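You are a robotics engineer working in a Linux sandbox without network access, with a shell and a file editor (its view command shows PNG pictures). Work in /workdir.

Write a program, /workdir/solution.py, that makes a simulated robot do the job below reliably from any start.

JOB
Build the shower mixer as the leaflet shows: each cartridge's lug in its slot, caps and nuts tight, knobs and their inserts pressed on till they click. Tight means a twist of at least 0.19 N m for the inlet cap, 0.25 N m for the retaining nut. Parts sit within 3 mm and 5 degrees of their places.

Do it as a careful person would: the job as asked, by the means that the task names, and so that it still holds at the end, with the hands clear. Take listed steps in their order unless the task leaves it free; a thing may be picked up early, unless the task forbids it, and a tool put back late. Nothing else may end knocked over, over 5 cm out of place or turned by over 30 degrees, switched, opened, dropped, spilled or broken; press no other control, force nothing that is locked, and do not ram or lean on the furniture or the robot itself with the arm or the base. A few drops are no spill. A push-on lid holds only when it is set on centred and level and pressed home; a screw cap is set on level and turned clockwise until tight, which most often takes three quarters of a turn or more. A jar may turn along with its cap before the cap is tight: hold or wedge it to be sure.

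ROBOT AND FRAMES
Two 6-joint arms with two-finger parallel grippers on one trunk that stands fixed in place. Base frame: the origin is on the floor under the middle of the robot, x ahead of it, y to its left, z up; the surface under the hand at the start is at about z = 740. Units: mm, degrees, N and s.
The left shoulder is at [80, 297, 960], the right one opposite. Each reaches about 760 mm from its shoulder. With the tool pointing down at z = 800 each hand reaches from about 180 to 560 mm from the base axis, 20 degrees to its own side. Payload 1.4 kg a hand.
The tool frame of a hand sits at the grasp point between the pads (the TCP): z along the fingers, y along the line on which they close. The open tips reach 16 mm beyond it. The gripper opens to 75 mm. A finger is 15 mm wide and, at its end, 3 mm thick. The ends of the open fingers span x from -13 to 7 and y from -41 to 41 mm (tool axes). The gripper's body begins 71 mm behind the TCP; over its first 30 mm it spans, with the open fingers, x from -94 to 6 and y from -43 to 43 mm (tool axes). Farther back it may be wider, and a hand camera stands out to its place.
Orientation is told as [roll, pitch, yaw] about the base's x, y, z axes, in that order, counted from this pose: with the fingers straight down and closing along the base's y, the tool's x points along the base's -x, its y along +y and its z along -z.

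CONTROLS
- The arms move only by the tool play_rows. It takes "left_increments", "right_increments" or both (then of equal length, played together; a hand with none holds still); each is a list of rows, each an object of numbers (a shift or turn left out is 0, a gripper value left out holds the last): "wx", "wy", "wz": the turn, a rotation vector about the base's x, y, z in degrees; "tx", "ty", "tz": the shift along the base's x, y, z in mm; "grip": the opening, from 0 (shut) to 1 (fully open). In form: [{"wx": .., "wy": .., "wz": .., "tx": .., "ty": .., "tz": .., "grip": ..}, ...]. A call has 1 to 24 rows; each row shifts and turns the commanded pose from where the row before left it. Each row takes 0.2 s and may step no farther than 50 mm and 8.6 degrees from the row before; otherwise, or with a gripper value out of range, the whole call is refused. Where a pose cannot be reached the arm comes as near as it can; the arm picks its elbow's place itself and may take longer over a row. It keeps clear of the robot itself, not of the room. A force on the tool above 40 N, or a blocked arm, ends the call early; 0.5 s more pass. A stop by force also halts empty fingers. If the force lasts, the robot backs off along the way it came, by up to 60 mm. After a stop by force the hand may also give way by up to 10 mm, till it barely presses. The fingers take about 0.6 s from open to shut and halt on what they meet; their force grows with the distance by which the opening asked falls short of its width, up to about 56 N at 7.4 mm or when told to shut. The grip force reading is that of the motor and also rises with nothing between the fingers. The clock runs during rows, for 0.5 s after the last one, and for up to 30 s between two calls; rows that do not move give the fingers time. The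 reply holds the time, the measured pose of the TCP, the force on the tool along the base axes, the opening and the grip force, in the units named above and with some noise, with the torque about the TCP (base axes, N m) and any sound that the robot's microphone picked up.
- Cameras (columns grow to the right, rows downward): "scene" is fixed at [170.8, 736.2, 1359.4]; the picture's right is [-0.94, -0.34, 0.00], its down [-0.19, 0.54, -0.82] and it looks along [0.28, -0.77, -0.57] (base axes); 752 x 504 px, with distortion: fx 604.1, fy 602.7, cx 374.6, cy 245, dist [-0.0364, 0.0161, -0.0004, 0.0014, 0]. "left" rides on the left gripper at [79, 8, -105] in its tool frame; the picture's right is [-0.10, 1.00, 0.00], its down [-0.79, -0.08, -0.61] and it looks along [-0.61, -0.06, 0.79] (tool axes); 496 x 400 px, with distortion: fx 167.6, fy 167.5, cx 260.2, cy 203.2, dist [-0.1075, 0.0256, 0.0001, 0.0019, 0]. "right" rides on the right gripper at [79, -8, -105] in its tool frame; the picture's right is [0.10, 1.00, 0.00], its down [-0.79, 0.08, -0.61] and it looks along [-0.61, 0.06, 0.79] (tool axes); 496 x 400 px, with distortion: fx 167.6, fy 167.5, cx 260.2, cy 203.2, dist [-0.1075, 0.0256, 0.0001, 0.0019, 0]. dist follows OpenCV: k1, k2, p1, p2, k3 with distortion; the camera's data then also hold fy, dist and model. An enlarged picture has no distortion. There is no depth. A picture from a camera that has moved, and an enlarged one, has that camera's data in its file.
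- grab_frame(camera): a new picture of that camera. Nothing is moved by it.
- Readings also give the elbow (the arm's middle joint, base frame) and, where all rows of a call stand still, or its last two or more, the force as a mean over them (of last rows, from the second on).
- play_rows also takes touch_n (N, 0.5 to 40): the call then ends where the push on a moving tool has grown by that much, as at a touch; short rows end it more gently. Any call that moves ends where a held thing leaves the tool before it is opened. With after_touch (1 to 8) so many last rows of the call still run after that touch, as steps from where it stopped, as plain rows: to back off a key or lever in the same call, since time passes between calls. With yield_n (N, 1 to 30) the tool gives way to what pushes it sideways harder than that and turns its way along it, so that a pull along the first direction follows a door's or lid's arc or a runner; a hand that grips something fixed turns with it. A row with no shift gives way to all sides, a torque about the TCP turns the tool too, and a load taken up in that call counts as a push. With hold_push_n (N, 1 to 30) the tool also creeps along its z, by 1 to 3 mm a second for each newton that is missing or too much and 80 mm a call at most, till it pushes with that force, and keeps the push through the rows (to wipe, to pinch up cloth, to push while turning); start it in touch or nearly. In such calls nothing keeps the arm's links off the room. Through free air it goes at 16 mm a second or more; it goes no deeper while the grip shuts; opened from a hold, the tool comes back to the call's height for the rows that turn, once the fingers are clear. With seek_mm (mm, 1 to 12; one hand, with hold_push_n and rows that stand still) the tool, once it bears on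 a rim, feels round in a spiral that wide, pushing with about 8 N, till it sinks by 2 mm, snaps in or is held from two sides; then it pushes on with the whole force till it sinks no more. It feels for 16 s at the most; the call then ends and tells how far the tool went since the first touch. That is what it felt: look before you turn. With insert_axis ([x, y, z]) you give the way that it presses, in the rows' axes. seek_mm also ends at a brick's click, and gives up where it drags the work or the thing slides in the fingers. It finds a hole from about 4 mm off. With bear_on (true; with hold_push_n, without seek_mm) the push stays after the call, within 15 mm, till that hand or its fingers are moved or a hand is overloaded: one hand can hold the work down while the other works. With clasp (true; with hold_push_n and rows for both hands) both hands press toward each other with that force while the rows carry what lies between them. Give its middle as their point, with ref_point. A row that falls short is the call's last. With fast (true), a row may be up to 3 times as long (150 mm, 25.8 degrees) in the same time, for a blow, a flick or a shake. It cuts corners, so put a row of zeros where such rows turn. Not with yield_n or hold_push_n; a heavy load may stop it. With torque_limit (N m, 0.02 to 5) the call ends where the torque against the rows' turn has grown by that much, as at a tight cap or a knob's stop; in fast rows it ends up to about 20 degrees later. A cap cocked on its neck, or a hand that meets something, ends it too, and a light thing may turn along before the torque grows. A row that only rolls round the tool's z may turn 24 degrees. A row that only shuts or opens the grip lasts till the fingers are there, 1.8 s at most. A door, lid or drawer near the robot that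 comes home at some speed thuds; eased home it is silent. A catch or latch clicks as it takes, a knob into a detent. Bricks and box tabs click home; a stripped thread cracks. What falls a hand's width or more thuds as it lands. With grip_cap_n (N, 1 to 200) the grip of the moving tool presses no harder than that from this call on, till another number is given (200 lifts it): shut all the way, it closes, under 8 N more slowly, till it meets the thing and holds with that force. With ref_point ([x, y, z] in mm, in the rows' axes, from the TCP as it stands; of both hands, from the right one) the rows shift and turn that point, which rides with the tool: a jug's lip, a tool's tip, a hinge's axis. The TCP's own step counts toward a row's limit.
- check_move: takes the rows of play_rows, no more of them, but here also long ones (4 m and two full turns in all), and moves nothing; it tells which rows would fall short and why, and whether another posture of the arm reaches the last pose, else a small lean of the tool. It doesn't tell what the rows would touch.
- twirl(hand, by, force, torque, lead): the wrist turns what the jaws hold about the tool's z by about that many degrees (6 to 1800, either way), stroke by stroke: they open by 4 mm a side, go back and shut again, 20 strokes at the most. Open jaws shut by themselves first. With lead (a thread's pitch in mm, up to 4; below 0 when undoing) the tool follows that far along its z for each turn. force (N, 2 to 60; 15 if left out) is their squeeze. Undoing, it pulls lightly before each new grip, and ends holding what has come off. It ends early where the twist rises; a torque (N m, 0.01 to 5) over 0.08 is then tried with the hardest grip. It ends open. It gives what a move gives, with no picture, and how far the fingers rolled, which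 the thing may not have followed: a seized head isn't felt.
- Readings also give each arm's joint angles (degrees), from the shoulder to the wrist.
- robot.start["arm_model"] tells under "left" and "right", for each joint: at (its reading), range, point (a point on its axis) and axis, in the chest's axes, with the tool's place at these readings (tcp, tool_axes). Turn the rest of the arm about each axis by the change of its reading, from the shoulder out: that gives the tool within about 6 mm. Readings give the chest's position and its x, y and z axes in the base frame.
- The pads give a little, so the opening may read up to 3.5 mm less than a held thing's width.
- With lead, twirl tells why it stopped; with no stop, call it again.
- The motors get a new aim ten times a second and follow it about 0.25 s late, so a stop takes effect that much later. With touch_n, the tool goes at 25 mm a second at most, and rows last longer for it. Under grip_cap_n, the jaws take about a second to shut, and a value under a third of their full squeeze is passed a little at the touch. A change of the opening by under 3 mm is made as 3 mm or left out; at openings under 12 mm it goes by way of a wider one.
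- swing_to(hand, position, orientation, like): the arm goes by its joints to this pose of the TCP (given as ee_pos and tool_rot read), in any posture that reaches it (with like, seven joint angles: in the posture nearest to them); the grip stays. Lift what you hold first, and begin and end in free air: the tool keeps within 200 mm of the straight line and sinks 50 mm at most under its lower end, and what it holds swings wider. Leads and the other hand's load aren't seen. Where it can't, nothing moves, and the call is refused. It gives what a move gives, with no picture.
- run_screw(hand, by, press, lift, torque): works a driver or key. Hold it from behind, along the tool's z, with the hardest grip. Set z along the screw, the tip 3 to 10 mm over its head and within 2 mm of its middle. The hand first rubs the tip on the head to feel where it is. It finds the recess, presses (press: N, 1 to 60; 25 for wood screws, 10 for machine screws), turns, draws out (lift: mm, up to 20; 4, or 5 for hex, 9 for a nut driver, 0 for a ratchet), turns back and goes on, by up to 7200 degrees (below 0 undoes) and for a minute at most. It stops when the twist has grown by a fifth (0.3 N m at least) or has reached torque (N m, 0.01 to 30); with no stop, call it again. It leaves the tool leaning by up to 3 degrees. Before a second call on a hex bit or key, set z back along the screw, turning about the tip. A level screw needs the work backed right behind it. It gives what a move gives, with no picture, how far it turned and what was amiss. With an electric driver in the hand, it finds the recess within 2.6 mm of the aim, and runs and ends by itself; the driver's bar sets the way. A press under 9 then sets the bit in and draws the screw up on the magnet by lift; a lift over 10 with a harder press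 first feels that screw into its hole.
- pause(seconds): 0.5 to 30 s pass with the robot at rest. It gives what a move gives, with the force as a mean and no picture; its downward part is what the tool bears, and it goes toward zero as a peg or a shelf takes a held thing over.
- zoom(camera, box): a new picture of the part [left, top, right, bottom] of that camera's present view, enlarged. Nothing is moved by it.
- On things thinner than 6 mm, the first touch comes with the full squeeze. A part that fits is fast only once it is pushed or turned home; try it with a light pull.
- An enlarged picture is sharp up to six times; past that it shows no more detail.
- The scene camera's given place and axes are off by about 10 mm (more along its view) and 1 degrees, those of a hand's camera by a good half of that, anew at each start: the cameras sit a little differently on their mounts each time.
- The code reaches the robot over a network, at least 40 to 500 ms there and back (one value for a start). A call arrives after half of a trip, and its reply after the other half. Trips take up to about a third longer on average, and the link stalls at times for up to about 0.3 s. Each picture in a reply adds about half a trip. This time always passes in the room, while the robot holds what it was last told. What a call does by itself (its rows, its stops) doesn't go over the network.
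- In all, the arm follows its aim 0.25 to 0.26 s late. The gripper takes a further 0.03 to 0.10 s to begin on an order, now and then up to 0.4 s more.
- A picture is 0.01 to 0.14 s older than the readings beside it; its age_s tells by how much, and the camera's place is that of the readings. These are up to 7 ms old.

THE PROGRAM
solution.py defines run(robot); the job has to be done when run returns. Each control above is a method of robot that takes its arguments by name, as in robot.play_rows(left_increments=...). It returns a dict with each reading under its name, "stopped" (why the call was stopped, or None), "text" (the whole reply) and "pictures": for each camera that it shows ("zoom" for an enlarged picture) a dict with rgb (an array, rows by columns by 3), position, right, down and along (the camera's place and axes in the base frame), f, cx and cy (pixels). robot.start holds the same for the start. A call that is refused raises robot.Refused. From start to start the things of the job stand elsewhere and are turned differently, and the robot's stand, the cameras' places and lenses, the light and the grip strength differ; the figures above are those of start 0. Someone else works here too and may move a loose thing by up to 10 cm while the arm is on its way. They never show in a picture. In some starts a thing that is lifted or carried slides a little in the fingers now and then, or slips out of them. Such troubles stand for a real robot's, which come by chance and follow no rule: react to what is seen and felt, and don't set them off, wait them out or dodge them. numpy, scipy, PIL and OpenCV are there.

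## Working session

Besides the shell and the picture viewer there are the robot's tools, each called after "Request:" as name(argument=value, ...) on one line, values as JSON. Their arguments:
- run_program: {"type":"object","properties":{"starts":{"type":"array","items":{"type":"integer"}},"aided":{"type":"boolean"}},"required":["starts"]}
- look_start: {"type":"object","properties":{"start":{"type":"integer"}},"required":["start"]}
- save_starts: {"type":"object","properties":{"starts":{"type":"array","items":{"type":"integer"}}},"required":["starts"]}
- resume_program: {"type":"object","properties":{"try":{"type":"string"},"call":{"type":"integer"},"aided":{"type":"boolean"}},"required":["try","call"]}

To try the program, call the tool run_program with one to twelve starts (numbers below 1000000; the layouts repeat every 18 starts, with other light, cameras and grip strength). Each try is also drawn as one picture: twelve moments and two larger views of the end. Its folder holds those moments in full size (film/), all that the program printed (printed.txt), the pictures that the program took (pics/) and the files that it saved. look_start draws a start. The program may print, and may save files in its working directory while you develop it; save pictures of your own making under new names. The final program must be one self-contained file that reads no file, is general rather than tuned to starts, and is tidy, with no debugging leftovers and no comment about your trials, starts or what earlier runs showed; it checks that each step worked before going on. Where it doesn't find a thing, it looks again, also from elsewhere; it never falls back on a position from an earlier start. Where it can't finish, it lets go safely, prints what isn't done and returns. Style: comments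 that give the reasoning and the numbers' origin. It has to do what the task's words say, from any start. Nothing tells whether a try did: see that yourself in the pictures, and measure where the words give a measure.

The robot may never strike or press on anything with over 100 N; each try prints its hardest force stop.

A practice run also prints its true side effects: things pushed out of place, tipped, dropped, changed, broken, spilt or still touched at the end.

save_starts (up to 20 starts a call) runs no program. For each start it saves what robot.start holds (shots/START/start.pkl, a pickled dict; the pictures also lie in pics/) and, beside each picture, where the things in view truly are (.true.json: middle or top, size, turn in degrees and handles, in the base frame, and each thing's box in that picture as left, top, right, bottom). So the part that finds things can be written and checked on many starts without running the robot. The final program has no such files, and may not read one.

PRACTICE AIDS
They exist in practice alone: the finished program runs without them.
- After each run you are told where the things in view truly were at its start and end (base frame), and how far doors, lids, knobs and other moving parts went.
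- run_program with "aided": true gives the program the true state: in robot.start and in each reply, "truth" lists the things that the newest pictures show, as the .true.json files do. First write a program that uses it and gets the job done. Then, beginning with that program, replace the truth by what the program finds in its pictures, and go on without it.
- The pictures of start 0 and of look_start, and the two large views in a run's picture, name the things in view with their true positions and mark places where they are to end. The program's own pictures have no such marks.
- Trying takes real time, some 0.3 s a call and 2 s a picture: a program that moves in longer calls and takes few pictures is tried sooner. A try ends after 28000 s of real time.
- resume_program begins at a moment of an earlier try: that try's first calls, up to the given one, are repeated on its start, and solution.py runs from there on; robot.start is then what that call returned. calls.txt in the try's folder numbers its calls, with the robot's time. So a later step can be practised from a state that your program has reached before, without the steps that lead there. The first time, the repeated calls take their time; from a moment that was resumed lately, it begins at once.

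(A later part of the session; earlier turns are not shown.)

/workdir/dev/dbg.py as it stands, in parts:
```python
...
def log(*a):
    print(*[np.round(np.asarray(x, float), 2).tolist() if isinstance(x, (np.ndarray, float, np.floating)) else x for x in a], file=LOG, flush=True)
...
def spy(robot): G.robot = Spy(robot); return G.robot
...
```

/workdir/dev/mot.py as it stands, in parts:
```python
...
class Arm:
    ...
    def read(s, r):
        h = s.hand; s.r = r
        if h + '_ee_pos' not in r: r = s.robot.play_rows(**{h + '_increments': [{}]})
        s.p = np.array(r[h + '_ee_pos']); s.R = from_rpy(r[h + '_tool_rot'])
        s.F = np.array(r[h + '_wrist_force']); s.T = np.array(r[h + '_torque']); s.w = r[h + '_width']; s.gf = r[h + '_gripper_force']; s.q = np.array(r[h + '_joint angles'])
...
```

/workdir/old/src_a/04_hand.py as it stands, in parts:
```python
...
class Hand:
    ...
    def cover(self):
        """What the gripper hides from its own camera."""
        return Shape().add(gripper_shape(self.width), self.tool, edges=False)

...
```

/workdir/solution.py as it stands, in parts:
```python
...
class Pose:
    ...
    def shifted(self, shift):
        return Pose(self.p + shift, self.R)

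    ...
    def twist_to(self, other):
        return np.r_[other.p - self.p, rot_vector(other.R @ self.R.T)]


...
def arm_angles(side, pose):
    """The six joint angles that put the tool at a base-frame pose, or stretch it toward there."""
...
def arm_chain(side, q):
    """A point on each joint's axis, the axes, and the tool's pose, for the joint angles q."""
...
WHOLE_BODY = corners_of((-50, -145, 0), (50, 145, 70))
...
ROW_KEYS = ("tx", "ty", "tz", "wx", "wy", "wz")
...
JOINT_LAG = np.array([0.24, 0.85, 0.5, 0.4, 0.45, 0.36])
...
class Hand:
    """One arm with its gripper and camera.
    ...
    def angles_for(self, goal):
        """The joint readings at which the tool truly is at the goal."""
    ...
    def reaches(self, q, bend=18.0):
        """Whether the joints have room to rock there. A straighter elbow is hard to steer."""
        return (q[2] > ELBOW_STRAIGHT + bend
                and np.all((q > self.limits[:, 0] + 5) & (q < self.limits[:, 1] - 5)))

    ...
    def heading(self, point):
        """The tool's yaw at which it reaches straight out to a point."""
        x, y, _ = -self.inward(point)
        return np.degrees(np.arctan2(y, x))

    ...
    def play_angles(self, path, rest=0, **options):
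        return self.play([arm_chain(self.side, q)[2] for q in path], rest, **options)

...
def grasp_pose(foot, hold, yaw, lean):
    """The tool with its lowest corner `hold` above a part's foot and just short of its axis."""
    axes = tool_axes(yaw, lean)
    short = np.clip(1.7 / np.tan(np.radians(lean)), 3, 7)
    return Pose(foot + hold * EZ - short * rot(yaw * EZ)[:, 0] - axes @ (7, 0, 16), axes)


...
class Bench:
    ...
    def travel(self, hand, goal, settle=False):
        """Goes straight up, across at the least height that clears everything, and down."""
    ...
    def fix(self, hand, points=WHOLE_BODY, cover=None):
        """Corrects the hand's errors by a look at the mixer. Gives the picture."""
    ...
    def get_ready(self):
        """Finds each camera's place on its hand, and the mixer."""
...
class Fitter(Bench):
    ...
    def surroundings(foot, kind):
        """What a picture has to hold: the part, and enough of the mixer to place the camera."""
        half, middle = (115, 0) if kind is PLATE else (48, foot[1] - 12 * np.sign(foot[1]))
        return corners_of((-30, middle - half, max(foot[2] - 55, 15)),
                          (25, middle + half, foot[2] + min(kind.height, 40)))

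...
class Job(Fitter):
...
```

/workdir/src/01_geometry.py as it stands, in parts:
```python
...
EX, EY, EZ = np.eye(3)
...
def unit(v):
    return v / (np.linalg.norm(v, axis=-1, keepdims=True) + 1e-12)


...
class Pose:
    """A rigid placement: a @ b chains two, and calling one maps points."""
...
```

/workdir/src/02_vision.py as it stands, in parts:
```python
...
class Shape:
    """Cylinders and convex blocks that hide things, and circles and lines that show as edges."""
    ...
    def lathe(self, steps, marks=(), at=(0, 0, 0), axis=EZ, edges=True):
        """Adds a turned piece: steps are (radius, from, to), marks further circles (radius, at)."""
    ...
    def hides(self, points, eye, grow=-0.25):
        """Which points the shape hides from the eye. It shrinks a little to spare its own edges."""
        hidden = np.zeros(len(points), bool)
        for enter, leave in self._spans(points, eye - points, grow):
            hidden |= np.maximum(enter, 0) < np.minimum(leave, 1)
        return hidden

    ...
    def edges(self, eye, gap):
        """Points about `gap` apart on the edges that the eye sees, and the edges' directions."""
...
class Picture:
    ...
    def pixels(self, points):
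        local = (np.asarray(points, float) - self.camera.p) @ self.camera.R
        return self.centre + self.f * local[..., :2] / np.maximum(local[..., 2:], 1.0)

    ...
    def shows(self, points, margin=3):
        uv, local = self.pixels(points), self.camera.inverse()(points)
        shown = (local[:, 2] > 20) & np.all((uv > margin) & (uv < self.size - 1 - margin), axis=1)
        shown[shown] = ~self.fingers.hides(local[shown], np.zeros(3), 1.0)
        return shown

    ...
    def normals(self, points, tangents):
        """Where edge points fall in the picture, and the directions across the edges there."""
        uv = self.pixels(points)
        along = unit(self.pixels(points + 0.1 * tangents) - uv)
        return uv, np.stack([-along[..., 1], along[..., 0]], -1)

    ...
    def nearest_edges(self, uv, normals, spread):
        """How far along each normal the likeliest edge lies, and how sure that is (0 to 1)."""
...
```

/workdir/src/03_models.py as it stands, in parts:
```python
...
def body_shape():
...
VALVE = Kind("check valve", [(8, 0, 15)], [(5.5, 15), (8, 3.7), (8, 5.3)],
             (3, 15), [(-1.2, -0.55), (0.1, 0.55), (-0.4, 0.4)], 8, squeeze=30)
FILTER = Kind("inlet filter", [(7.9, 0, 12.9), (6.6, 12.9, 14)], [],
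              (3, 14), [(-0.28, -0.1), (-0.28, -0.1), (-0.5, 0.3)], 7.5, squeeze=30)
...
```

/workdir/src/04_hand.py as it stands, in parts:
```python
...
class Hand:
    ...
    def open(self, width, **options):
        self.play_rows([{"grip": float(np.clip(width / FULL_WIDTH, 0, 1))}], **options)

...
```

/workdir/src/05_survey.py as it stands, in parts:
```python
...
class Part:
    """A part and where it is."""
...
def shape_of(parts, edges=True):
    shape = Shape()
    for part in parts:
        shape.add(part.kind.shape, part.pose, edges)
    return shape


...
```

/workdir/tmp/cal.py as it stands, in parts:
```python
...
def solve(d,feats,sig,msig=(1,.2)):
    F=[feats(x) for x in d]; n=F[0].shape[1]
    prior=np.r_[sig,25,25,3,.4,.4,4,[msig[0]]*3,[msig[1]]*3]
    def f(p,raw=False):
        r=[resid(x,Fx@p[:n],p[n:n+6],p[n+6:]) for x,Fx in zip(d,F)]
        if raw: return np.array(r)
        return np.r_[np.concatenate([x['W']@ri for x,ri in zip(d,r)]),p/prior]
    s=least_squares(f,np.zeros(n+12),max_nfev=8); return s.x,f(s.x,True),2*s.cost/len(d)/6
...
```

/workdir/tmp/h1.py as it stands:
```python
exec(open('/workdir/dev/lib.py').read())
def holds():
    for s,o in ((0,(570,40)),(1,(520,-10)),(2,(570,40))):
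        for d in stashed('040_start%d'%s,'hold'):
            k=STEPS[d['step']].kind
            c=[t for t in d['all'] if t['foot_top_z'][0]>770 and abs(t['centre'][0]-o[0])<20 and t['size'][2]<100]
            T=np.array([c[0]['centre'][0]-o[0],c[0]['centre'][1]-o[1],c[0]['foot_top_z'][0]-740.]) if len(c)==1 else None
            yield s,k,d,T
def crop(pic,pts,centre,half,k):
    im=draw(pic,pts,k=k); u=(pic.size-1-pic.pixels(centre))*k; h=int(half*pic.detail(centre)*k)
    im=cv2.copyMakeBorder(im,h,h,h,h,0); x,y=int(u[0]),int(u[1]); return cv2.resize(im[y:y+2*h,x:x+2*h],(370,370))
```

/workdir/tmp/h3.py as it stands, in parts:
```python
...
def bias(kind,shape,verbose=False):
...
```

```bash
cd /workdir; cat > tmp/h4.py <<'E'
__name__='x'; exec(open('/workdir/tmp/h3.py').read())
for st,mk in (([(7.9,.65,12.6)],[(6.4,13.65)]),([(7.9,.65,12.6)],[(6.4,13.65),(7.9,2.5)]),([(7.9,.65,12.6)],[(6.4,13.65),(7.9,2.5),(7.9,10.9)])):
    bias(FILTER,Shape().lathe(st,mk),True)
bias(VALVE,Shape().lathe([(8.05,.9,14.3)],[(5.55,15),(8.1,4.05),(8.1,5.55)]),True)
shape=body_shape(); res={}
for s,k,d,T in H:
    pic=PIC[id(d)]; part=Part(k,Pose(*d['pose'])); cover=shape_of([part],edges=False)
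    for ci,(c,a,r) in enumerate(shape.circles):
        if abs(a[2])<.5: continue
        one=Shape(); one.circles=[(c,a,r)]; P,Tn=one.edges(pic.camera.p,.7)
        keep=pic.shows(P)&~shape.hides(P,pic.camera.p)&~cover.hides(P,pic.camera.p,1.)
        if keep.sum()<10: continue
        P,Tn=P[keep],Tn[keep]; uv,nr=pic.normals(P,Tn); miss,w=pic.nearest_edges(uv,nr,1.6)
        J=np.stack([((pic.pixels(P+.01*e)-uv)*nr).sum(1)/.01 for e in (unit(P-c),EZ,EY*np.sign(c[1]))],1)
        res.setdefault((abs(c[1]),r,c[2]),[]).append(np.c_[J,miss,w])
for key,v in sorted(res.items()):
    v=np.vstack(v); A=v[:,:3]; w=v[:,4]; x=np.linalg.solve(A.T@(A*w[:,None])+np.eye(3)*w.sum()/30,A.T@(w*v[:,3]))
    print(np.array(key),'n',len(v),'w %.2f'%w.mean(),'dr,dz,dy',x)
E
python3 tmp/h4.py
```

```text
inlet filter             mean [-0.93 -0.09  1.2   0.68] sd [1.52 0.37 0.3  0.04] [-1.1 -1.9 -1.  -0.7 -1.3 -1.5  1.1  1.  -0.3  0.4 -0.3 -4.6 -2.5 -3.4  1.1 -0.4 -0.3]
inlet filter             mean [-0.49 -0.11  1.23  0.69] sd [1.93 0.36 0.29 0.03] [-0.9 -1.6 -0.8 -0.3 -0.9 -1.2  2.4  2.3  0.7  1.   0.7 -4.7 -3.  -3.7  1.7  0.   0. ]
inlet filter             mean [-0.47 -0.09  1.22  0.67] sd [1.93 0.37 0.28 0.04] [-0.9 -1.5 -0.8 -0.3 -1.  -1.2  2.8  2.4  0.7  0.9  0.6 -4.4 -3.  -3.8  1.6  0.  -0. ]
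check valve              mean [-0.54  0.03  1.08  0.73] sd [0.59 0.32 0.27 0.02] [-1.  -0.3  0.   0.   0.  -0.5 -1.2 -1.7 -0.2]
[37.  13.7 64. ] n 23065 w 0.76 dr,dz,dy [-0.05 -0.09  0.01]
[37.  15.6 56.4] n 15149 w 0.58 dr,dz,dy [ 0.02  0.07 -0.02]
[37.  15.6 64. ] n 26586 w 0.71 dr,dz,dy [-0.02  0.07  0.  ]
[37.   18.85 48.5 ] n 17751 w 0.59 dr,dz,dy [-0.02  0.11 -0.01]
[37.   18.85 56.4 ] n 23206 w 0.75 dr,dz,dy [0.01 0.03 0.02]
[37.  24.3 26.7] n 13464 w 0.71 dr,dz,dy [-0.01 -0.04 -0.03]
[37.  24.3 48.5] n 31739 w 0.76 dr,dz,dy [ 0.03 -0.05  0.01]
[94.   8.6 55.8] n 12065 w 0.80 dr,dz,dy [-0.04 -0.19  0.05]
[94.  10.8 50. ] n 8141 w 0.75 dr,dz,dy [ 0.12  0.12 -0.05]
[94.  10.8 55.8] n 14973 w 0.79 dr,dz,dy [0.02 0.13 0.02]
[94.  13.4 22. ] n 2603 w 0.36 dr,dz,dy [-0.17  0.09  0.14]
[94.  13.4 50. ] n 13029 w 0.75 dr,dz,dy [-0.08 -0.21  0.06]
```

```bash
cd /workdir; cat > dev/exp_steer.py <<'E'
def run(robot):
    robot = spy(robot)
    try: cal(robot)
    except Exception:
        import traceback; log(traceback.format_exc())
def steer(hand, goal, n=9):
    cmd = arm_angles(hand.side, hand.command); way = getattr(hand, 'way', np.zeros(6))
    for it in range(n):
        q = hand.angles; e = hand.angles_for(goal) - q
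        miss = goal.twist_to(hand.tool)
        log('   it', it, 'miss', miss[:3], 'e', e, 'cmd-q', cmd - q)
        if np.linalg.norm(miss[:3]) < 0.3: break
        act = np.abs(e) > np.array([.015, .03, .03, .08, .08, .15])
        new = np.where(act, np.sign(e), way)
        cmd = cmd + act * e + 0.7 * JOINT_LAG * (new - way); way = new
        hand.play_angles([cmd], rest=1)
    hand.way = way
def cal(robot):
    job = Job(robot); rng = np.random.default_rng(1)
    for hand in job.get_ready():
        hand.open(16)
        foot = np.array([0, 94. * hand.outward, 75])
        goal = grasp_pose(foot, 8, hand.heading(foot), 30)
        job.travel(hand, goal); job.fix(hand, job.surroundings(foot, VALVE))
        for k in range(4):
            g = goal.shifted(rng.normal(0, 2.5, 3))
            log('GOAL', hand.side, g.p); steer(hand, g)
            job.fix(hand, job.surroundings(foot, VALVE)); log(' after fix', g.twist_to(hand.tool))
E
cat src/0*.py dev/dbg.py dev/exp_steer.py > solution.py; python3 -m py_compile solution.py
```

```text
(no output)
```

Request:
run_program(starts=[0,3], aided=true)

```text
start 0: the program ran to its end; ended at 127 s after 113 calls; force stops 0; side effects: none; picture: runs/041_start0/film.png
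truly, at the start (base frame, mm): check valve middle [393.0, 251.0, 748.0], turned -77.0 degrees; inlet filter middle [314.0, 142.0, 747.0], turned 10.0 degrees; check valve middle [501.0, -183.0, 748.0], turned 107.0 degrees; inlet filter middle [382.0, -52.0, 747.0], turned -11.0 degrees; thermostatic cartridge middle [360.0, 203.0, 780.0], turned -5.0 degrees; trim sleeve middle [585.0, 321.0, 761.0], turned -146.0 degrees; diverter cartridge middle [639.0, 24.0, 774.0], turned 0.0 degrees; trim sleeve middle [640.0, -227.0, 761.0], turned -32.0 degrees; temperature stop ring middle [632.0, 219.0, 745.0], turned 90.0 degrees; face plate middle [450.0, 52.0, 744.0], turned 90.0 degrees; inlet cap middle [353.0, -111.0, 750.0], turned -145.0 degrees; inlet cap middle [370.0, -6.0, 750.0], turned -165.0 degrees; retaining nut middle [566.0, 241.0, 746.0], turned -91.0 degrees; temperature knob middle [469.0, 274.0, 756.0], turned 125.0 degrees; knob insert middle [370.0, 306.0, 748.0], turned 172.0 degrees; retaining nut middle [344.0, -197.0, 746.0], turned 71.0 degrees
truly, at the end (base frame, mm): check valve middle [393.0, 251.0, 748.0], turned -77.0 degrees; inlet filter middle [314.0, 142.0, 747.0], turned 10.0 degrees; check valve middle [501.0, -183.0, 748.0], turned 107.0 degrees; inlet filter middle [382.0, -52.0, 747.0], turned -11.0 degrees; thermostatic cartridge middle [360.0, 203.0, 780.0], turned -5.0 degrees; trim sleeve middle [585.0, 321.0, 761.0], turned -146.0 degrees; diverter cartridge middle [639.0, 24.0, 774.0], turned 0.0 degrees; trim sleeve middle [640.0, -227.0, 761.0], turned -32.0 degrees; temperature stop ring middle [632.0, 219.0, 745.0], turned 90.0 degrees; face plate middle [450.0, 52.0, 744.0], turned 90.0 degrees; inlet cap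 middle [353.0, -111.0, 750.0], turned -145.0 degrees; inlet cap middle [370.0, -6.0, 750.0], turned -165.0 degrees; retaining nut middle [566.0, 241.0, 746.0], turned -91.0 degrees; temperature knob middle [469.0, 274.0, 756.0], turned 125.0 degrees; knob insert middle [370.0, 306.0, 748.0], turned 172.0 degrees; retaining nut middle [344.0, -197.0, 746.0], turned 71.0 degrees

start 3: the program ran to its end; ended at 152 s after 108 calls; force stops 0; side effects: none; picture: runs/041_start3/film.png
truly, at the start (base frame, mm): check valve middle [625.0, 294.0, 748.0], turned 44.0 degrees; inlet filter middle [327.0, 3.0, 747.0], turned 143.0 degrees; check valve middle [632.0, 13.0, 748.0], turned 25.0 degrees; inlet filter middle [475.0, 257.0, 747.0], turned -87.0 degrees; thermostatic cartridge middle [494.0, 44.0, 780.0], turned 130.0 degrees; trim sleeve middle [556.0, 251.0, 761.0], turned 29.0 degrees; diverter cartridge middle [677.0, -209.0, 774.0], turned -166.0 degrees; trim sleeve middle [541.0, -267.0, 761.0], turned -92.0 degrees; temperature stop ring middle [622.0, 216.0, 745.0], turned 93.0 degrees; face plate middle [412.0, 40.0, 744.0], turned -82.0 degrees; inlet cap middle [488.0, -139.0, 750.0], turned 80.0 degrees; inlet cap middle [368.0, -199.0, 750.0], turned -91.0 degrees; retaining nut middle [482.0, 201.0, 746.0], turned 120.0 degrees; temperature knob middle [414.0, 285.0, 756.0], turned 10.0 degrees; knob insert middle [358.0, 214.0, 748.0], turned -16.0 degrees; retaining nut middle [570.0, -189.0, 746.0], turned -180.0 degrees
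truly, at the end (base frame, mm): check valve middle [625.0, 294.0, 748.0], turned 44.0 degrees; inlet filter middle [327.0, 3.0, 747.0], turned 143.0 degrees; check valve middle [632.0, 13.0, 748.0], turned 25.0 degrees; inlet filter middle [475.0, 257.0, 747.0], turned -87.0 degrees; thermostatic cartridge middle [494.0, 44.0, 780.0], turned 130.0 degrees; trim sleeve middle [556.0, 251.0, 761.0], turned 29.0 degrees; diverter cartridge middle [677.0, -209.0, 774.0], turned -166.0 degrees; trim sleeve middle [541.0, -267.0, 761.0], turned -92.0 degrees; temperature stop ring middle [622.0, 216.0, 745.0], turned 93.0 degrees; face plate middle [412.0, 40.0, 744.0], turned -82.0 degrees; inlet cap middle [488.0, -139.0, 750.0], turned 80.0 degrees; inlet cap middle [368.0, -199.0, 750.0], turned -91.0 degrees; retaining nut middle [482.0, 201.0, 746.0], turned 120.0 degrees; temperature knob middle [414.0, 285.0, 756.0], turned 10.0 degrees; knob insert middle [358.0, 214.0, 748.0], turned -16.0 degrees; retaining nut middle [570.0, -189.0, 746.0], turned -180.0 degrees
```

```bash
cd /workdir; grep -v "^camera\|^body\|^ fix" runs/041_start0/log.txt | tr -d ',' | head -34 | cut -c1-150; echo; grep "it 8\|after fix" runs/041_start3/log.txt runs/041_start0/log.txt -h | tr -d ',' | cut -c1-60
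```

```text
GOAL left [-3.59 98.18 101.18]
   it 0 miss [-5.54 -20.99 0.68] e [2.41 -2.08 4.45 -4.23 -1.04 -3.15] cmd-q [0.31 0.81 -0.12 -0.44 -0.62 -0.48]
   it 1 miss [-2.0 2.2 -13.12] e [-0.25 -1.65 0.25 -0.08 0.4 0.4] cmd-q [0.23 -1.43 0.48 -0.8 -0.53 -0.33]
   it 2 miss [2.16 -0.8 4.93] e [0.01 0.42 0.2 0.1 0.05 0.22] cmd-q [-0.1 -1.02 0.67 -0.7 0.15 0.39]
   it 3 miss [-1.52 0.43 -0.28] e [-0.03 0.33 -0.64 0.31 0.09 -0.1] cmd-q [-0.14 0.5 0.03 0.17 0.19 0.3]
   it 4 miss [-0.44 0.1 1.12] e [-0.0 0.27 -0.25 0.08 -0.01 -0.13] cmd-q [-0.14 0.77 -0.91 0.25 0.18 0.27]
   it 5 miss [0.66 -0.34 1.69] e [-0.0 0.21 -0.06 0.17 0.02 -0.14] cmd-q [-0.14 0.98 -0.98 0.42 0.21 0.25]
   it 6 miss [0.93 -0.74 1.02] e [0.04 -0.01 0.19 0.04 -0.02 -0.17] cmd-q [-0.1 0.97 -0.79 0.46 0.17 0.22]
   it 7 miss [1.23 1.44 0.36] e [-0.2 -0.14 0.32 -0.18 0.03 -0.03] cmd-q [0.04 0.84 0.23 0.24 0.22 -0.31]
   it 8 miss [0.71 -0.63 0.74] e [0.07 -0.05 0.22 -0.05 -0.09 0.06] cmd-q [-0.23 -0.4 0.45 -0.37 0.1 -0.22]
 after fix [-1.92 1.24 -1.58 -0.09 0.45 -0.05]
GOAL left [-7.72 98.39 101.47]
   it 0 miss [2.2 1.03 -1.87] e [-0.28 -0.88 1.22 -0.74 0.36 0.18] cmd-q [0.0 -0.43 0.32 -0.38 -0.16 -0.15]
   it 1 miss [0.08 0.57 -3.39] e [0.0 -0.68 0.56 -0.42 -0.17 0.15] cmd-q [-0.33 -1.11 0.87 -0.81 0.3 0.5]
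   it 2 miss [-0.75 -1.16 -0.46] e [0.13 0.23 -0.6 0.62 0.02 -0.12] cmd-q [-0.2 -0.88 0.27 -0.19 -0.31 0.24]
   it 3 miss [-1.19 1.14 -0.08] e [-0.11 0.19 -0.3 -0.06 0.09 -0.04] cmd-q [0.02 0.51 -0.73 0.3 -0.24 0.31]
   it 4 miss [0.69 -1.29 2.85] e [0.12 0.18 0.28 -0.2 -0.07 -0.11] cmd-q [-0.19 0.69 -0.45 0.17 0.32 0.24]
   it 5 miss [1.81 0.76 1.23] e [-0.14 0.04 0.1 0.21 -0.02 -0.07] cmd-q [0.01 0.72 0.35 -0.18 0.36 0.29]
   it 6 miss [-0.83 -0.93 -0.77] e [0.17 -0.06 -0.03 -0.05 -0.15 -0.11] cmd-q [-0.16 0.66 0.32 0.34 0.24 0.24]
   it 7 miss [-1.13 0.54 0.03] e [-0.13 0.03 0.05 -0.39 0.33 -0.1] cmd-q [0.04 -0.5 0.4 -0.01 -0.07 0.26]
   it 8 miss [-0.23 -1.05 -0.5] e [0.13 -0.11 0.08 -0.02 -0.07 -0.17] cmd-q [-0.16 0.59 0.49 -0.59 0.49 0.19]
 after fix [-0.03 0.66 0.03 0.17 -0.03 0.11]
GOAL left [-5.8 97.58 101.27]
   it 0 miss [-1.95 1.47 0.24] e [-0.03 0.53 -0.84 0.31 -0.19 0.01] cmd-q [0.11 -0.57 0.47 -0.59 0.24 -0.29]
   it 1 miss [-1.0 -1.67 0.73] e [0.2 0.27 -0.35 0.24 0.04 0.01] cmd-q [-0.03 0.89 -0.58 0.21 -0.36 -0.29]
   it 2 miss [-0.1 0.99 -1.21] e [-0.16 -0.06 -0.16 0.15 0.24 0.25] cmd-q [0.15 0.83 -0.75 0.37 -0.15 -0.06]
   it 3 miss [-0.17 -0.57 1.44] e [0.13 0.11 0.15 -0.25 -0.28 -0.25] cmd-q [-0.05 -0.25 -0.6 0.11 0.2 0.2]
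   it 4 miss [1.24 0.47 0.89] e [-0.1 -0.03 0.21 -0.01 0.03 0.01] cmd-q [0.19 0.91 0.31 -0.46 -0.39 -0.3]
   it 5 miss [0.32 -1.89 1.49] e [0.13 0.01 0.27 -0.15 0.23 0.16] cmd-q [-0.02 -0.26 0.58 -0.6 -0.2 -0.15]
   it 6 miss [0.01 1.09 -1.64] e [-0.06 0.02 -0.45 0.53 -0.21 -0.18] cmd-q [0.25 -0.26 0.13 -0.07 0.22 0.17]
   it 7 miss [-1.12 -0.86 -1.83] e [0.08 -0.02 -0.38 0.34 0.17 0.13] cmd-q [-0.0 -0.3 -0.95 0.83 -0.24 -0.2]
   it 8 miss [-0.89 2.02 0.18] e [-0.17 0.08 0.02 -0.44 -0.0 0.12] cmd-q [0.17 -0.2 -0.93 0.4 0.38 -0.21]
 after fix [1.0 0.47 1.4 0.22 -0.25 -0.04]
GOAL left [-3.72 96.2 101.72]

   it 8 miss [0.16 -0.75 0.95] e [0.12 0.0 0.2 -0.17 -0.21 -
 after fix [-0.42 0.49 -1.94 -0.38 -0.1 -0.34]
   it 8 miss [1.35 1.18 0.83] e [-0.18 0.01 0.09 0.12 0.04 -
 after fix [-0.38 1.97 -1.16 0.16 -0.04 0.28]
   it 8 miss [0.0 0.53 0.84] e [-0.14 -0.09 0.41 -0.51 0.26 
 after fix [1.31 -1.26 0.56 -0.34 -0.41 -0.09]
   it 8 miss [0.42 0.02 1.21] e [-0.09 0.06 0.14 -0.11 0.18 
 after fix [1.49 -0.33 1.09 -0.04 -0.51 -0.15]
   it 8 miss [-0.49 -0.4 0.76] e [0.02 0.15 -0.08 -0.14 -0.0
 after fix [3.0 0.54 2.9 0.33 -0.51 0.04]
   it 8 miss [0.27 -0.71 -0.11] e [0.07 0.07 -0.17 0.15 0.02
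 after fix [-0.65 -0.12 0.58 -0.16 0.26 0.04]
   it 8 miss [0.73 -0.09 1.53] e [0.05 0.0 0.31 -0.22 -0.05 
 after fix [0.11 0.92 -0.04 0.09 -0.17 0.11]
   it 8 miss [0.59 -1.23 -2.02] e [0.12 0.13 -0.77 0.83 0.07
 after fix [-1.61 1.02 0.4 -0.05 0.34 -0.03]
   it 8 miss [0.71 -0.63 0.74] e [0.07 -0.05 0.22 -0.05 -0.0
 after fix [-1.92 1.24 -1.58 -0.09 0.45 -0.05]
   it 8 miss [-0.23 -1.05 -0.5] e [0.13 -0.11 0.08 -0.02 -0.
 after fix [-0.03 0.66 0.03 0.17 -0.03 0.11]
   it 8 miss [-0.89 2.02 0.18] e [-0.17 0.08 0.02 -0.44 -0.0
 after fix [1.0 0.47 1.4 0.22 -0.25 -0.04]
 after fix [-0.24 0.77 -0.69 -0.04 0.18 0.09]
   it 8 miss [-0.91 1.09 -0.16] e [-0.11 0.09 -0.21 0.13 -0.
 after fix [0.66 -2.05 0.81 -0.13 -0.06 -0.06]
   it 8 miss [1.25 -0.96 2.26] e [0.08 0.08 0.32 -0.26 0.2 -
 after fix [-0.08 -0.76 0.03 -0.06 0.14 0.13]
   it 8 miss [-0.59 0.97 -1.55] e [-0.13 -0.21 0.07 0.0 0.15
 after fix [-0.22 -0.55 -0.08 0.02 0.17 -0.04]
   it 8 miss [-2.01 1.09 -0.94] e [-0.12 -0.05 -0.01 -0.29 -
 after fix [0.75 -0.32 0.61 0.1 -0.07 -0.04]
```

```bash
cd /workdir; cat > dev/exp_steer.py <<'E'
def run(robot):
    robot = spy(robot)
    try: cal(robot)
    except Exception:
        import traceback; log(traceback.format_exc())
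LAG = np.array([0.14, 0.9, 0.7, 0.45, 0.35, 0.3])
def steer(self, goal, tip=(0, 0, 16), within=0.35):
    q = self.angles
    way = np.clip((arm_angles(self.side, self.command) - q) / LAG, -1, 1)
    stuck = np.zeros(6, bool)
    for it in range(12):
        miss = goal(tip) - self.tool(tip)
        e = self.angles_for(goal) - q
        points, axes, tool = arm_chain(self.side, q)
        rates = np.radians(np.cross(axes, tool(tip) - points)).T
        whole = rates @ e
        e[3:] *= np.abs(e[3:]) > 0.7
        e[:3] = np.linalg.solve(rates[:, :3], whole - rates[:, 3:] @ e[3:])
        log('   it', it, 'miss', miss, 'e', e, 'way', way)
        if np.linalg.norm(miss * (1, 1, 0.4)) < within and not e[3:].any(): break
        e *= np.abs(e) * np.linalg.norm(rates, axis=0) > 0.2
        new = np.where(e, np.sign(e), way)
        step = 0.85 * e + LAG * (0.7 * (new - way) + 0.12 * stuck * np.sign(e))
        self.command = arm_chain(self.side, q + LAG * way)[2]
        self.play_angles([q + LAG * way + step], rest=1)
        stuck = (self.angles - q) * e < 0.3 * e * e
        q, way = self.angles, new
    self.command = arm_chain(self.side, q + LAG * way)[2]
    log('  steered', it, miss)
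def cal(robot):
    job = Job(robot); rng = np.random.default_rng(1)
    for hand in job.get_ready():
        hand.open(16)
        for foot in (np.array([0, 94. * hand.outward, 75]), np.array([0, -37. * hand.outward, 85]), np.array([-200, 150. * hand.outward, 85])):
            goal = grasp_pose(foot, 8, hand.heading(foot), 30)
            job.travel(hand, goal.shifted(20 * EZ)); job.fix(hand, job.surroundings(foot, VALVE) if foot[0] == 0 else WHOLE_BODY)
            for dz in (7, 0):
                g = goal.shifted(dz * EZ)
                log('GOAL', hand.side, g.p); steer(hand, g)
                job.fix(hand, job.surroundings(foot, VALVE) if foot[0] == 0 else WHOLE_BODY); log(' after fix', g((0, 0, 16)) - hand.tool((0, 0, 16)), g.twist_to(hand.tool)[3:])
E
cat src/0*.py dev/dbg.py dev/exp_steer.py > solution.py; python3 -m py_compile solution.py
```

```text
(no output)
```

Request:
run_program(starts=[3], aided=true)

```text
start 3: the program ran to its end; ended at 244 s after 175 calls; force stops 0; side effects: none; picture: runs/042_start3/film.png
truly, at the start (base frame, mm): check valve middle [625.0, 294.0, 748.0], turned 44.0 degrees; inlet filter middle [327.0, 3.0, 747.0], turned 143.0 degrees; check valve middle [632.0, 13.0, 748.0], turned 25.0 degrees; inlet filter middle [475.0, 257.0, 747.0], turned -87.0 degrees; thermostatic cartridge middle [494.0, 44.0, 780.0], turned 130.0 degrees; trim sleeve middle [556.0, 251.0, 761.0], turned 29.0 degrees; diverter cartridge middle [677.0, -209.0, 774.0], turned -166.0 degrees; trim sleeve middle [541.0, -267.0, 761.0], turned -92.0 degrees; temperature stop ring middle [622.0, 216.0, 745.0], turned 93.0 degrees; face plate middle [412.0, 40.0, 744.0], turned -82.0 degrees; inlet cap middle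 [488.0, -139.0, 750.0], turned 80.0 degrees; inlet cap middle [368.0, -199.0, 750.0], turned -91.0 degrees; retaining nut middle [482.0, 201.0, 746.0], turned 120.0 degrees; temperature knob middle [414.0, 285.0, 756.0], turned 10.0 degrees; knob insert middle [358.0, 214.0, 748.0], turned -16.0 degrees; retaining nut middle [570.0, -189.0, 746.0], turned -180.0 degrees
truly, at the end (base frame, mm): check valve middle [625.0, 294.0, 748.0], turned 44.0 degrees; inlet filter middle [327.0, 3.0, 747.0], turned 143.0 degrees; check valve middle [632.0, 13.0, 748.0], turned 25.0 degrees; inlet filter middle [475.0, 257.0, 747.0], turned -87.0 degrees; thermostatic cartridge middle [494.0, 44.0, 780.0], turned 130.0 degrees; trim sleeve middle [556.0, 251.0, 761.0], turned 29.0 degrees; diverter cartridge middle [677.0, -209.0, 774.0], turned -166.0 degrees; trim sleeve middle [541.0, -267.0, 761.0], turned -92.0 degrees; temperature stop ring middle [622.0, 216.0, 745.0], turned 93.0 degrees; face plate middle [412.0, 40.0, 744.0], turned -82.0 degrees; inlet cap middle [488.0, -139.0, 750.0], turned 80.0 degrees; inlet cap middle [368.0, -199.0, 750.0], turned -91.0 degrees; retaining nut middle [482.0, 201.0, 746.0], turned 120.0 degrees; temperature knob middle [414.0, 285.0, 756.0], turned 10.0 degrees; knob insert middle [358.0, 214.0, 748.0], turned -16.0 degrees; retaining nut middle [570.0, -189.0, 746.0], turned -180.0 degrees
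```

```bash
cd /workdir; f=runs/042_start3/log.txt; grep -v "^camera\|^body\|^ fix" $f | tr -d ',' | head -24 | cut -c1-130; echo; grep "steered\|after fix" $f | tr -d ',' | paste - -
```

```text
GOAL left [-4.75 95.35 107.36]
   it 0 miss [-1.62 -17.16 -28.14] e [-1.63 6.04 -5.89 3.63 0.0 1.72] way [1.0 1.0 -1.0 1.0 -1.0 -1.0]
   it 1 miss [-0.5 -5.79 -4.06] e [-0.59 1.1 -1.3 0.76 0.0 0.0] way [-1.0 1.0 -1.0 1.0 -1.0 1.0]
   it 2 miss [-1.2 0.23 -0.92] e [-0.01 -0.05 0.25 -0.0 0.0 0.0] way [-1.0 1.0 -1.0 1.0 -1.0 1.0]
   it 3 miss [-0.48 0.14 -1.0] e [0.0 0.08 0.06 -0.0 0.0 0.0] way [-1.0 -1.0 1.0 1.0 -1.0 1.0]
   it 4 miss [2.54 -0.42 2.05] e [0.03 -0.31 0.39 -0.91 0.0 0.0] way [-1.0 1.0 1.0 1.0 -1.0 1.0]
   it 5 miss [-0.87 -0.15 2.26] e [-0.04 -0.47 0.35 0.0 0.0 0.0] way [1.0 -1.0 1.0 -1.0 -1.0 1.0]
   it 6 miss [-0.68 0.88 1.76] e [0.07 -0.41 0.35 0.0 0.0 0.0] way [-1.0 -1.0 1.0 -1.0 -1.0 1.0]
   it 7 miss [-0.89 -0.13 0.4] e [-0.04 -0.2 0.24 0.0 0.0 0.0] way [1.0 -1.0 1.0 -1.0 -1.0 1.0]
   it 8 miss [0.19 0.52 0.06] e [0.06 -0.02 -0.0 0.0 0.0 0.0] way [-1.0 -1.0 1.0 -1.0 -1.0 1.0]
   it 9 miss [0.43 -0.61 -0.01] e [-0.05 0.08 -0.15 0.0 0.0 0.0] way [1.0 -1.0 1.0 -1.0 -1.0 1.0]
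   it 10 miss [-0.82 1.15 -0.75] e [-0.16 -0.08 0.24 0.0 0.74 0.0] way [-1.0 1.0 -1.0 -1.0 -1.0 1.0]
   it 11 miss [0.81 -0.56 0.68] e [-0.03 0.03 -0.19 0.0 0.0 0.0] way [-1.0 -1.0 1.0 -1.0 1.0 1.0]
  steered 11 [0.81 -0.56 0.68]
 after fix [-0.12 -2.36 1.02] [-0.28 -0.38 -0.3]
GOAL left [-4.75 95.35 100.36]
   it 0 miss [-0.12 -2.36 -5.98] e [-0.24 0.96 -0.53 -0.0 0.0 0.0] way [-1.0 1.0 -1.0 -0.7 1.0 1.0]
   it 1 miss [-1.04 0.02 -6.96] e [-0.03 0.86 -0.19 -0.0 0.0 0.0] way [-1.0 1.0 -1.0 -0.7 1.0 1.0]
   it 2 miss [-0.77 0.22 -1.03] e [-0.0 0.02 0.14 -0.0 0.0 0.0] way [-1.0 1.0 -1.0 -0.7 1.0 1.0]
   it 3 miss [0.16 0.12 0.65] e [0.01 -0.08 0.01 0.0 0.0 0.0] way [-1.0 1.0 1.0 -0.7 1.0 1.0]
  steered 3 [0.16 0.12 0.65]
 after fix [-0.14 -0.5 0.57] [-0.0 -0.06 -0.44]
GOAL left [-4.31 -34.59 117.36]
   it 0 miss [-3.05 -0.83 -28.84] e [-0.19 2.62 0.51 -1.05 0.0 0.0] way [-1.0 -0.4 1.0 -1.0 0.81 0.59]

  steered 11 [0.81 -0.56 0.68]	 after fix [-0.12 -2.36 1.02] [-0.28 -0.38 -0.3]
  steered 3 [0.16 0.12 0.65]	 after fix [-0.14 -0.5 0.57] [-0.0 -0.06 -0.44]
  steered 11 [-1.39 0.66 -4.28]	 after fix [9.07 -5.3 16.33] [0.51 1.67 -0.41]
  steered 11 [11.95 -6.85 30.58]	 after fix [-18.32 10.98 -31.09] [-2.39 -3.75 -0.51]
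  steered 11 [-0.35 0.79 -1.3]	 after fix [0.63 -1.21 -0.71] [0.13 -0.04 0.41]
  steered 11 [2.11 -0.53 1.64]	 after fix [-0.31 0.54 -0.39] [-0.11 -0.55 0.46]
  steered 11 [-0.02 0.97 0.53]	 after fix [-1.11 1.41 0.07] [0.1 0.21 -0.07]
  steered 11 [-0.46 0.32 1.14]	 after fix [-0.3 0.41 2.72] [0.21 0.22 -0.03]
  steered 11 [19.96 14.9 4.5]	 after fix [22.05 16.11 6.62] [-0.02 -0.27 0.43]
  steered 11 [20.24 14.67 3.3]	 after fix [19.28 13.99 3.44] [0.07 -0.56 0.43]
  steered 8 [0.11 -0.25 0.15]	 after fix [-0.04 1.15 0.21] [-0.41 -0.02 -0.03]
  steered 4 [-0.12 -0.27 -0.35]	 after fix [-0.42 0.45 -0.83] [-0.36 -0.12 -0.06]
```

```bash
cd /workdir; f=runs/042_start3/log.txt; grep -v "^camera\|^body\|^ fix" $f | tr -d ',' | sed -n '24,36p;56,86p' | cut -c1-120
```

```text
   it 0 miss [-3.05 -0.83 -28.84] e [-0.19 2.62 0.51 -1.05 0.0 0.0] way [-1.0 -0.4 1.0 -1.0 0.81 0.59]
   it 1 miss [-0.92 0.8 -7.74] e [0.02 -0.3 2.21 -1.4 -0.0 -0.0] way [-1.0 1.0 1.0 -1.0 0.81 0.59]
   it 2 miss [0.17 -0.17 1.23] e [-0.01 -0.12 0.01 0.0 -0.0 0.0] way [1.0 -1.0 1.0 -1.0 0.81 0.59]
   it 3 miss [1.22 -1.17 3.65] e [-0.05 -0.15 -0.36 0.0 -0.0 0.0] way [1.0 -1.0 1.0 -1.0 0.81 0.59]
   it 4 miss [-5.51 3.38 -8.54] e [0.03 -0.35 2.01 0.0 -0.0 0.0] way [-1.0 -1.0 -1.0 -1.0 0.81 0.59]
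   it 5 miss [3.68 -2.02 3.5] e [-0.01 1.25 -2.99 1.04 -0.0 0.0] way [1.0 -1.0 1.0 -1.0 0.81 0.59]
   it 6 miss [5.99 -3.7 21.12] e [-0.05 -3.19 2.62 -2.13 -0.0 0.0] way [1.0 1.0 -1.0 1.0 0.81 0.59]
   it 7 miss [-4.18 2.42 -9.08] e [0.01 -0.64 2.91 -0.96 0.0 0.0] way [-1.0 -1.0 1.0 -1.0 0.81 0.59]
   it 8 miss [-4.18 3.58 -17.4] e [0.1 3.54 -4.01 3.17 0.0 0.0] way [-1.0 -1.0 1.0 -1.0 0.81 0.59]
   it 9 miss [7.75 -3.86 22.52] e [0.02 -3.2 2.45 -2.35 0.0 0.0] way [1.0 1.0 -1.0 1.0 0.81 0.59]
   it 10 miss [-1.21 0.66 -1.15] e [-0.01 -1.74 3.8 -1.95 0.0 0.0] way [1.0 -1.0 1.0 -1.0 0.81 0.59]
   it 11 miss [-1.39 0.66 -4.28] e [-0.01 0.25 0.24 0.0 0.0 0.0] way [1.0 -1.0 1.0 -1.0 0.81 0.59]
  steered 11 [-1.39 0.66 -4.28]
    [s2]
 after fix [-18.32 10.98 -31.09] [-2.39 -3.75 -0.51]
GOAL left [-204.75 151.36 117.36]
   it 0 miss [7.0 -3.89 -9.14] e [-0.57 2.14 0.4 -3.47 0.8 1.01] way [-1.0 -1.0 1.0 -1.0 1.0 1.0]
   it 1 miss [2.68 -1.35 0.12] e [-0.08 0.55 -0.61 -0.0 0.0 -0.0] way [-1.0 1.0 1.0 -1.0 1.0 1.0]
   it 2 miss [-1.19 -0.04 -1.22] e [-0.07 0.1 0.13 -0.0 0.0 -0.0] way [-1.0 1.0 -1.0 -1.0 1.0 1.0]
   it 3 miss [0.63 -1.3 1.07] e [-0.18 -0.06 -0.12 -0.0 0.0 -0.0] way [-1.0 1.0 1.0 -1.0 1.0 1.0]
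   it 4 miss [-0.93 0.37 -1.37] e [0.0 0.15 0.1 -0.0 -0.0 -0.0] way [-1.0 -1.0 -1.0 -1.0 1.0 1.0]
   it 5 miss [-0.38 -0.16 0.01] e [-0.05 -0.06 0.07 -0.0 -0.0 -0.0] way [-1.0 1.0 1.0 -1.0 1.0 1.0]
   it 6 miss [0.89 -0.26 0.41] e [-0.0 0.09 -0.16 -0.0 -0.0 -0.0] way [-1.0 -1.0 1.0 -1.0 1.0 1.0]
   it 7 miss [-0.7 0.43 0.5] e [0.02 -0.26 0.21 -0.0 -0.0 -0.0] way [-1.0 1.0 -1.0 -1.0 1.0 1.0]
   it 8 miss [-0.68 0.36 -0.61] e [0.01 0.01 0.11 -0.0 -0.0 -0.0] way [-1.0 -1.0 1.0 -1.0 1.0 1.0]
   it 9 miss [1.06 0.07 0.27] e [0.06 0.13 -0.18 -0.0 -0.0 -0.0] way [-1.0 -1.0 1.0 -1.0 1.0 1.0]
   it 10 miss [-0.91 -0.4 0.3] e [-0.12 -0.2 0.18 -0.0 -0.0 -0.0] way [1.0 1.0 -1.0 -1.0 1.0 1.0]
   it 11 miss [-0.35 0.79 -1.3] e [0.1 0.21 0.02 -0.0 -0.0 -0.0] way [-1.0 -1.0 1.0 -1.0 1.0 1.0]
  steered 11 [-0.35 0.79 -1.3]
 after fix [0.63 -1.21 -0.71] [0.13 -0.04 0.41]
GOAL left [-204.75 151.36 110.36]
   it 0 miss [0.63 -1.21 -7.71] e [-0.16 1.23 0.67 -1.94 -0.0 -0.0] way [0.11 1.0 0.78 -0.75 1.0 1.0]
   it 1 miss [3.04 -1.26 1.27] e [-0.05 -0.12 0.18 -0.95 -0.0 -0.0] way [-1.0 1.0 1.0 -1.0 1.0 1.0]
   it 2 miss [0.96 0.03 0.54] e [0.05 0.03 -0.13 -0.0 -0.0 -0.0] way [-1.0 -1.0 1.0 -1.0 1.0 1.0]
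   it 3 miss [-1.09 -0.68 -1.17] e [-0.17 0.12 0.08 0.0 -0.0 -0.0] way [1.0 -1.0 -1.0 -1.0 1.0 1.0]
   it 4 miss [0.4 0.21 1.39] e [0.04 -0.29 0.06 -0.0 -0.0 -0.0] way [-1.0 1.0 1.0 -1.0 1.0 1.0]
   it 5 miss [-0.26 0.13 1.0] e [-0.0 -0.32 0.16 0.0 -0.0 -0.0] way [1.0 -1.0 1.0 -1.0 1.0 1.0]
   it 6 miss [-2.22 0.64 -3.32] e [-0.03 0.35 0.21 0.0 -0.0 -0.0] way [1.0 -1.0 1.0 -1.0 1.0 1.0]
   it 7 miss [-1.18 -0.03 -1.61] e [-0.08 0.16 0.1 0.0 -0.0 -0.0] way [1.0 1.0 1.0 -1.0 1.0 1.0]
   it 8 miss [2.69 -0.69 3.69] e [0.02 -0.44 -0.23 0.0 -0.0 -0.0] way [-1.0 1.0 1.0 -1.0 1.0 1.0]
   it 9 miss [-1.08 0.88 0.0] e [0.07 -0.28 0.28 0.0 -0.0 -0.0] way [-1.0 -1.0 -1.0 -1.0 1.0 1.0]
   it 10 miss [-2.35 0.44 -3.57] e [-0.07 0.39 0.2 0.0 -0.0 -0.0] way [1.0 -1.0 1.0 -1.0 1.0 1.0]
   it 11 miss [2.11 -0.53 1.64] e [0.02 -0.04 -0.29 0.0 -0.0 -0.0] way [-1.0 1.0 1.0 -1.0 1.0 1.0]
  steered 11 [2.11 -0.53 1.64]
```

```bash
cd /workdir; grep "^body" runs/042_start3/log.txt; grep -c TEXT runs/042_start3/log.txt; grep TEXT runs/042_start3/log.txt | head -3 | cut -c1-250; sed -n '60,70p' runs/042_start3/calls.txt | cut -c1-200; python3 - <<'E'
exec(open('/workdir/dev/lib.py').read())
import pickle
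d=pickle.load(open('/workdir/shots/3/start.pkl','rb')); print([k for k in d])
for bx in (560,580,600):
    f=np.array([bx,3,825.]); yaw=np.degrees(np.arctan2(f[1]-300,f[0]-60)); print(bx,arm_angles('left',grasp_pose(f,8,yaw,30)))
E
```

```text
body 2.08 [533.32, 71.78, 0.0] 0.68
body 2.05 [556.0, 28.0, 0.0] 0.69
9
   TEXT 49 left hand out of reach, approached as far as the arm can: row 1 (row 1: the arm can't take that pose from this posture; short by 7.0 mm and 1.0 degrees)
   TEXT 52 left hand out of reach, approached as far as the arm can: row 1 (row 1: the arm can't take that pose from this posture; short by 4.0 mm and 0.0 degrees)
   TEXT 57 left hand out of reach, approached as far as the arm can: row 1 (row 1: the arm can't take that pose from this posture; short by 9.0 mm and 2.0 degrees)
60 84.0 s zoom
61 84.8 s zoom
62 90.9 s play_rows
63 92.8 s play_rows
64 93.1 s zoom
65 94.8 s play_rows
66 96.0 s play_rows
67 97.5 s play_rows
68 98.7 s play_rows
69 100.0 s play_rows
70 101.2 s play_rows
['stopped', 'text', 'time_s', 'left_ee_pos', 'left_tool_rot', 'left_wrist_force', 'left_torque', 'left_width', 'left_gripper_force', 'left_joint angles', 'left_elbow', 'right_ee_pos', 'right_tool_rot', 'right_wrist_force', 'right_torque', 'right_width', 'right_gripper_force', 'right_joint angles', 'right_elbow', 'chest position', 'chest axes', 'pictures', 'arm_model']
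560 [-30.71  57.27  51.55  41.18   0.     0.  ]
580 [-29.73  64.61  37.5   47.89  -0.     0.  ]
600 [-28.81  76.66  13.76  59.58   0.     0.  ]
```

```bash
cd /workdir; cat runs/040_start*/log.txt | grep "^ down" | tr -d ',[]' | awk '{printf "%5.1f %5.1f %5.1f | ", $2,$3,$4; if (NR%7==0) print ""}'; echo; cat runs/040_start*/log.txt | grep "^ hold" | tr -d ',[]' | awk '{printf "%4.2f %4.1f %4.1f %4.1f | ", $2,$4,$5,$6; if (NR%5==0) print ""}' | head -12
```

```text
 -0.6   1.1  -1.3 |  -0.7   0.2  -1.4 |  -2.1  -0.9  -3.3 |  -0.9  -0.2   0.4 |  -1.0   1.5  -1.5 |   1.6  -0.8   1.1 |  -0.0  -0.2   1.1 | 
  0.5  -0.1   1.2 |  -1.4  -0.6   1.0 |  -1.8   1.1  -1.1 |  -0.0  -0.4   0.0 |  -1.0  -0.9  -0.8 |  -1.3  -0.1  -2.4 |  -2.6  -0.6  -0.8 | 
  1.8  -0.9   1.2 |   0.4   0.8   3.3 |  -1.5  -1.7  -1.1 |  -1.7  -1.0   2.4 |   0.2  -0.1   0.3 |  -0.4  -0.2  -0.6 |  -0.5  -0.6   0.0 | 
 -1.9  -3.0   1.3 |  -1.6  -0.2  -2.4 |  -0.1  -0.6   1.7 |   7.1   0.8  48.6 |  59.5  34.7  49.1 |  -1.9   0.9  -2.6 |  -2.4  68.9  55.7 | 
 -7.7 159.9  97.7 | -104.2 -30.2 109.8 | -62.4 -16.4  64.1 | -38.0  -9.7  38.5 | -20.5  -4.7  25.0 | -14.9  -3.6  14.5 |  -8.2  -2.6   8.6 | 
 -3.7  -2.2   7.6 |  -0.1   0.0   0.7 |  -1.7   3.2  -4.9 |   1.3   0.3   0.9 |   0.9   0.6   0.8 |  -1.9   0.1  -1.9 |   0.7  -0.5   1.0 | 
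 -0.5  -0.2   0.9 |   0.1   0.5  -0.2 |  -1.7   0.0  -1.6 |  -4.2   2.0  -4.0 |  -1.6  -0.6   0.5 |  -2.9  -0.3  -1.9 |  -3.9  -1.0  -2.5 | 
 -0.6   0.6  -1.1 | 
0.62 -0.1 -0.3  0.4 | 0.75 -0.6 -0.1  1.3 | 0.75 -0.0 -0.0  0.0 | 0.75  0.0  0.0 -0.0 | 0.62  0.5  0.1 -0.9 | 
0.54 -1.7 -0.6  3.4 | 0.60 -0.0 -0.1  0.3 | 0.60  0.1  0.1 -0.1 | 0.61 -0.4  0.0  0.7 | 0.53  0.1 -0.0 -0.5 | 
0.54 -3.3  0.5  3.7 | 0.61 -0.5  0.1  1.1 | 0.61 -0.4  0.2  0.5 | 0.60  0.0 -0.0 -0.0 | 0.59  0.3 -0.2 -0.7 | 
0.54 -0.9 -0.4  1.9 | 0.70 -0.0 -0.2  0.3 | 0.70 -0.0  0.0  0.1 | 0.68 -0.0  0.1 -0.0 | 0.62  0.1  0.1 -0.4 | 
0.72  1.0 -0.1 -1.1 | 0.72 -0.1 -0.2  0.6 | 0.71  0.0  0.0 -0.0 | 0.71  0.0 -0.0 -0.1 | 0.71 -0.0  0.1 -0.2 | 
0.65  0.9 -0.2 -1.1 | 0.72 -0.3 -0.1  0.8 | 0.73 -0.1 -0.0  0.6 | 0.73 -0.0  0.0 -0.1 | 0.68  0.4  0.1 -1.0 | 
0.65  0.1 -0.2  1.1 | 0.72  0.1  0.0  0.2 | 0.73 -0.1 -0.0  0.1 | 0.74  0.1  0.0 -0.2 | 0.65 -0.1  0.0  0.1 | 
0.56  0.3 -0.1  1.8 | 0.66 -0.1 -0.1  0.2 | 0.65 -0.0 -0.1  0.0 | 0.66 -0.0  0.1 -0.0 | 0.57  0.1  0.1 -0.2 | 
0.72  0.5  0.0  0.7 | 0.69  0.1 -0.0  0.2 | 0.70  0.1 -0.0 -0.1 | 0.70 -0.0 -0.0 -0.0 | 0.72 -0.1  0.1 -0.1 | 
0.65  0.7 -0.0  0.6 | 0.71 -0.1 -0.1  0.7 | 0.75 -0.1 -0.2  0.5 | 0.73  0.0 -0.0 -0.0 | 0.71 -0.0 -0.0 -0.0 | 
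0.71  0.1  0.2 -0.4 | 0.57  1.0 -0.1  0.7 | 0.57 -0.2 -0.1  0.5 | 0.58  0.0 -0.0 -0.1 | 0.58 -0.0  0.0  0.1 | 
0.57  0.2  0.1 -0.6 | 0.54 -0.1  0.2  0.8 | 0.58 -0.2  0.0  0.6 | 0.56 -0.1  0.0  0.2 | 0.55 -0.1  0.0  0.2 | 
```

```bash
cd /workdir; cat > dev/exp_body.py <<'E'
def run(robot):
    hand = Hand(robot, 'right'); rng = np.random.default_rng(int(abs(robot.start['right_ee_pos'][0]) * 10)); out = []
    for k in range(450):
        foot = np.array([rng.uniform(250, 400), rng.uniform(-340, 120), 740 + rng.choice([0, 0, 30, 60, 110, 170, 230])])
        lean = rng.uniform(10, 45); yaw = np.degrees(np.arctan2(foot[1] + 300, foot[0] - 60)) + rng.uniform(-60, 60)
        pose = grasp_pose(foot, 8, yaw, lean); q = arm_angles('right', pose)
        if not hand.reaches(q): continue
        top = pose.shifted((430 - foot[0], 0, 0))
        rows = [dict(zip(ROW_KEYS, map(float, a.twist_to(b)))) for a, b in ((hand.command, top), (top, pose))]
        r = robot.check_move(right_increments=rows)
        if k < 6: log(r.keys(), r['text'])
        out.append((pose.p, pose.R, r['text']))
    pickle.dump(out, open('body.pkl', 'wb'))
E
cat src/0*.py dev/dbg.py dev/exp_body.py > solution.py; python3 -m py_compile solution.py
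```

```text
(no output)
```

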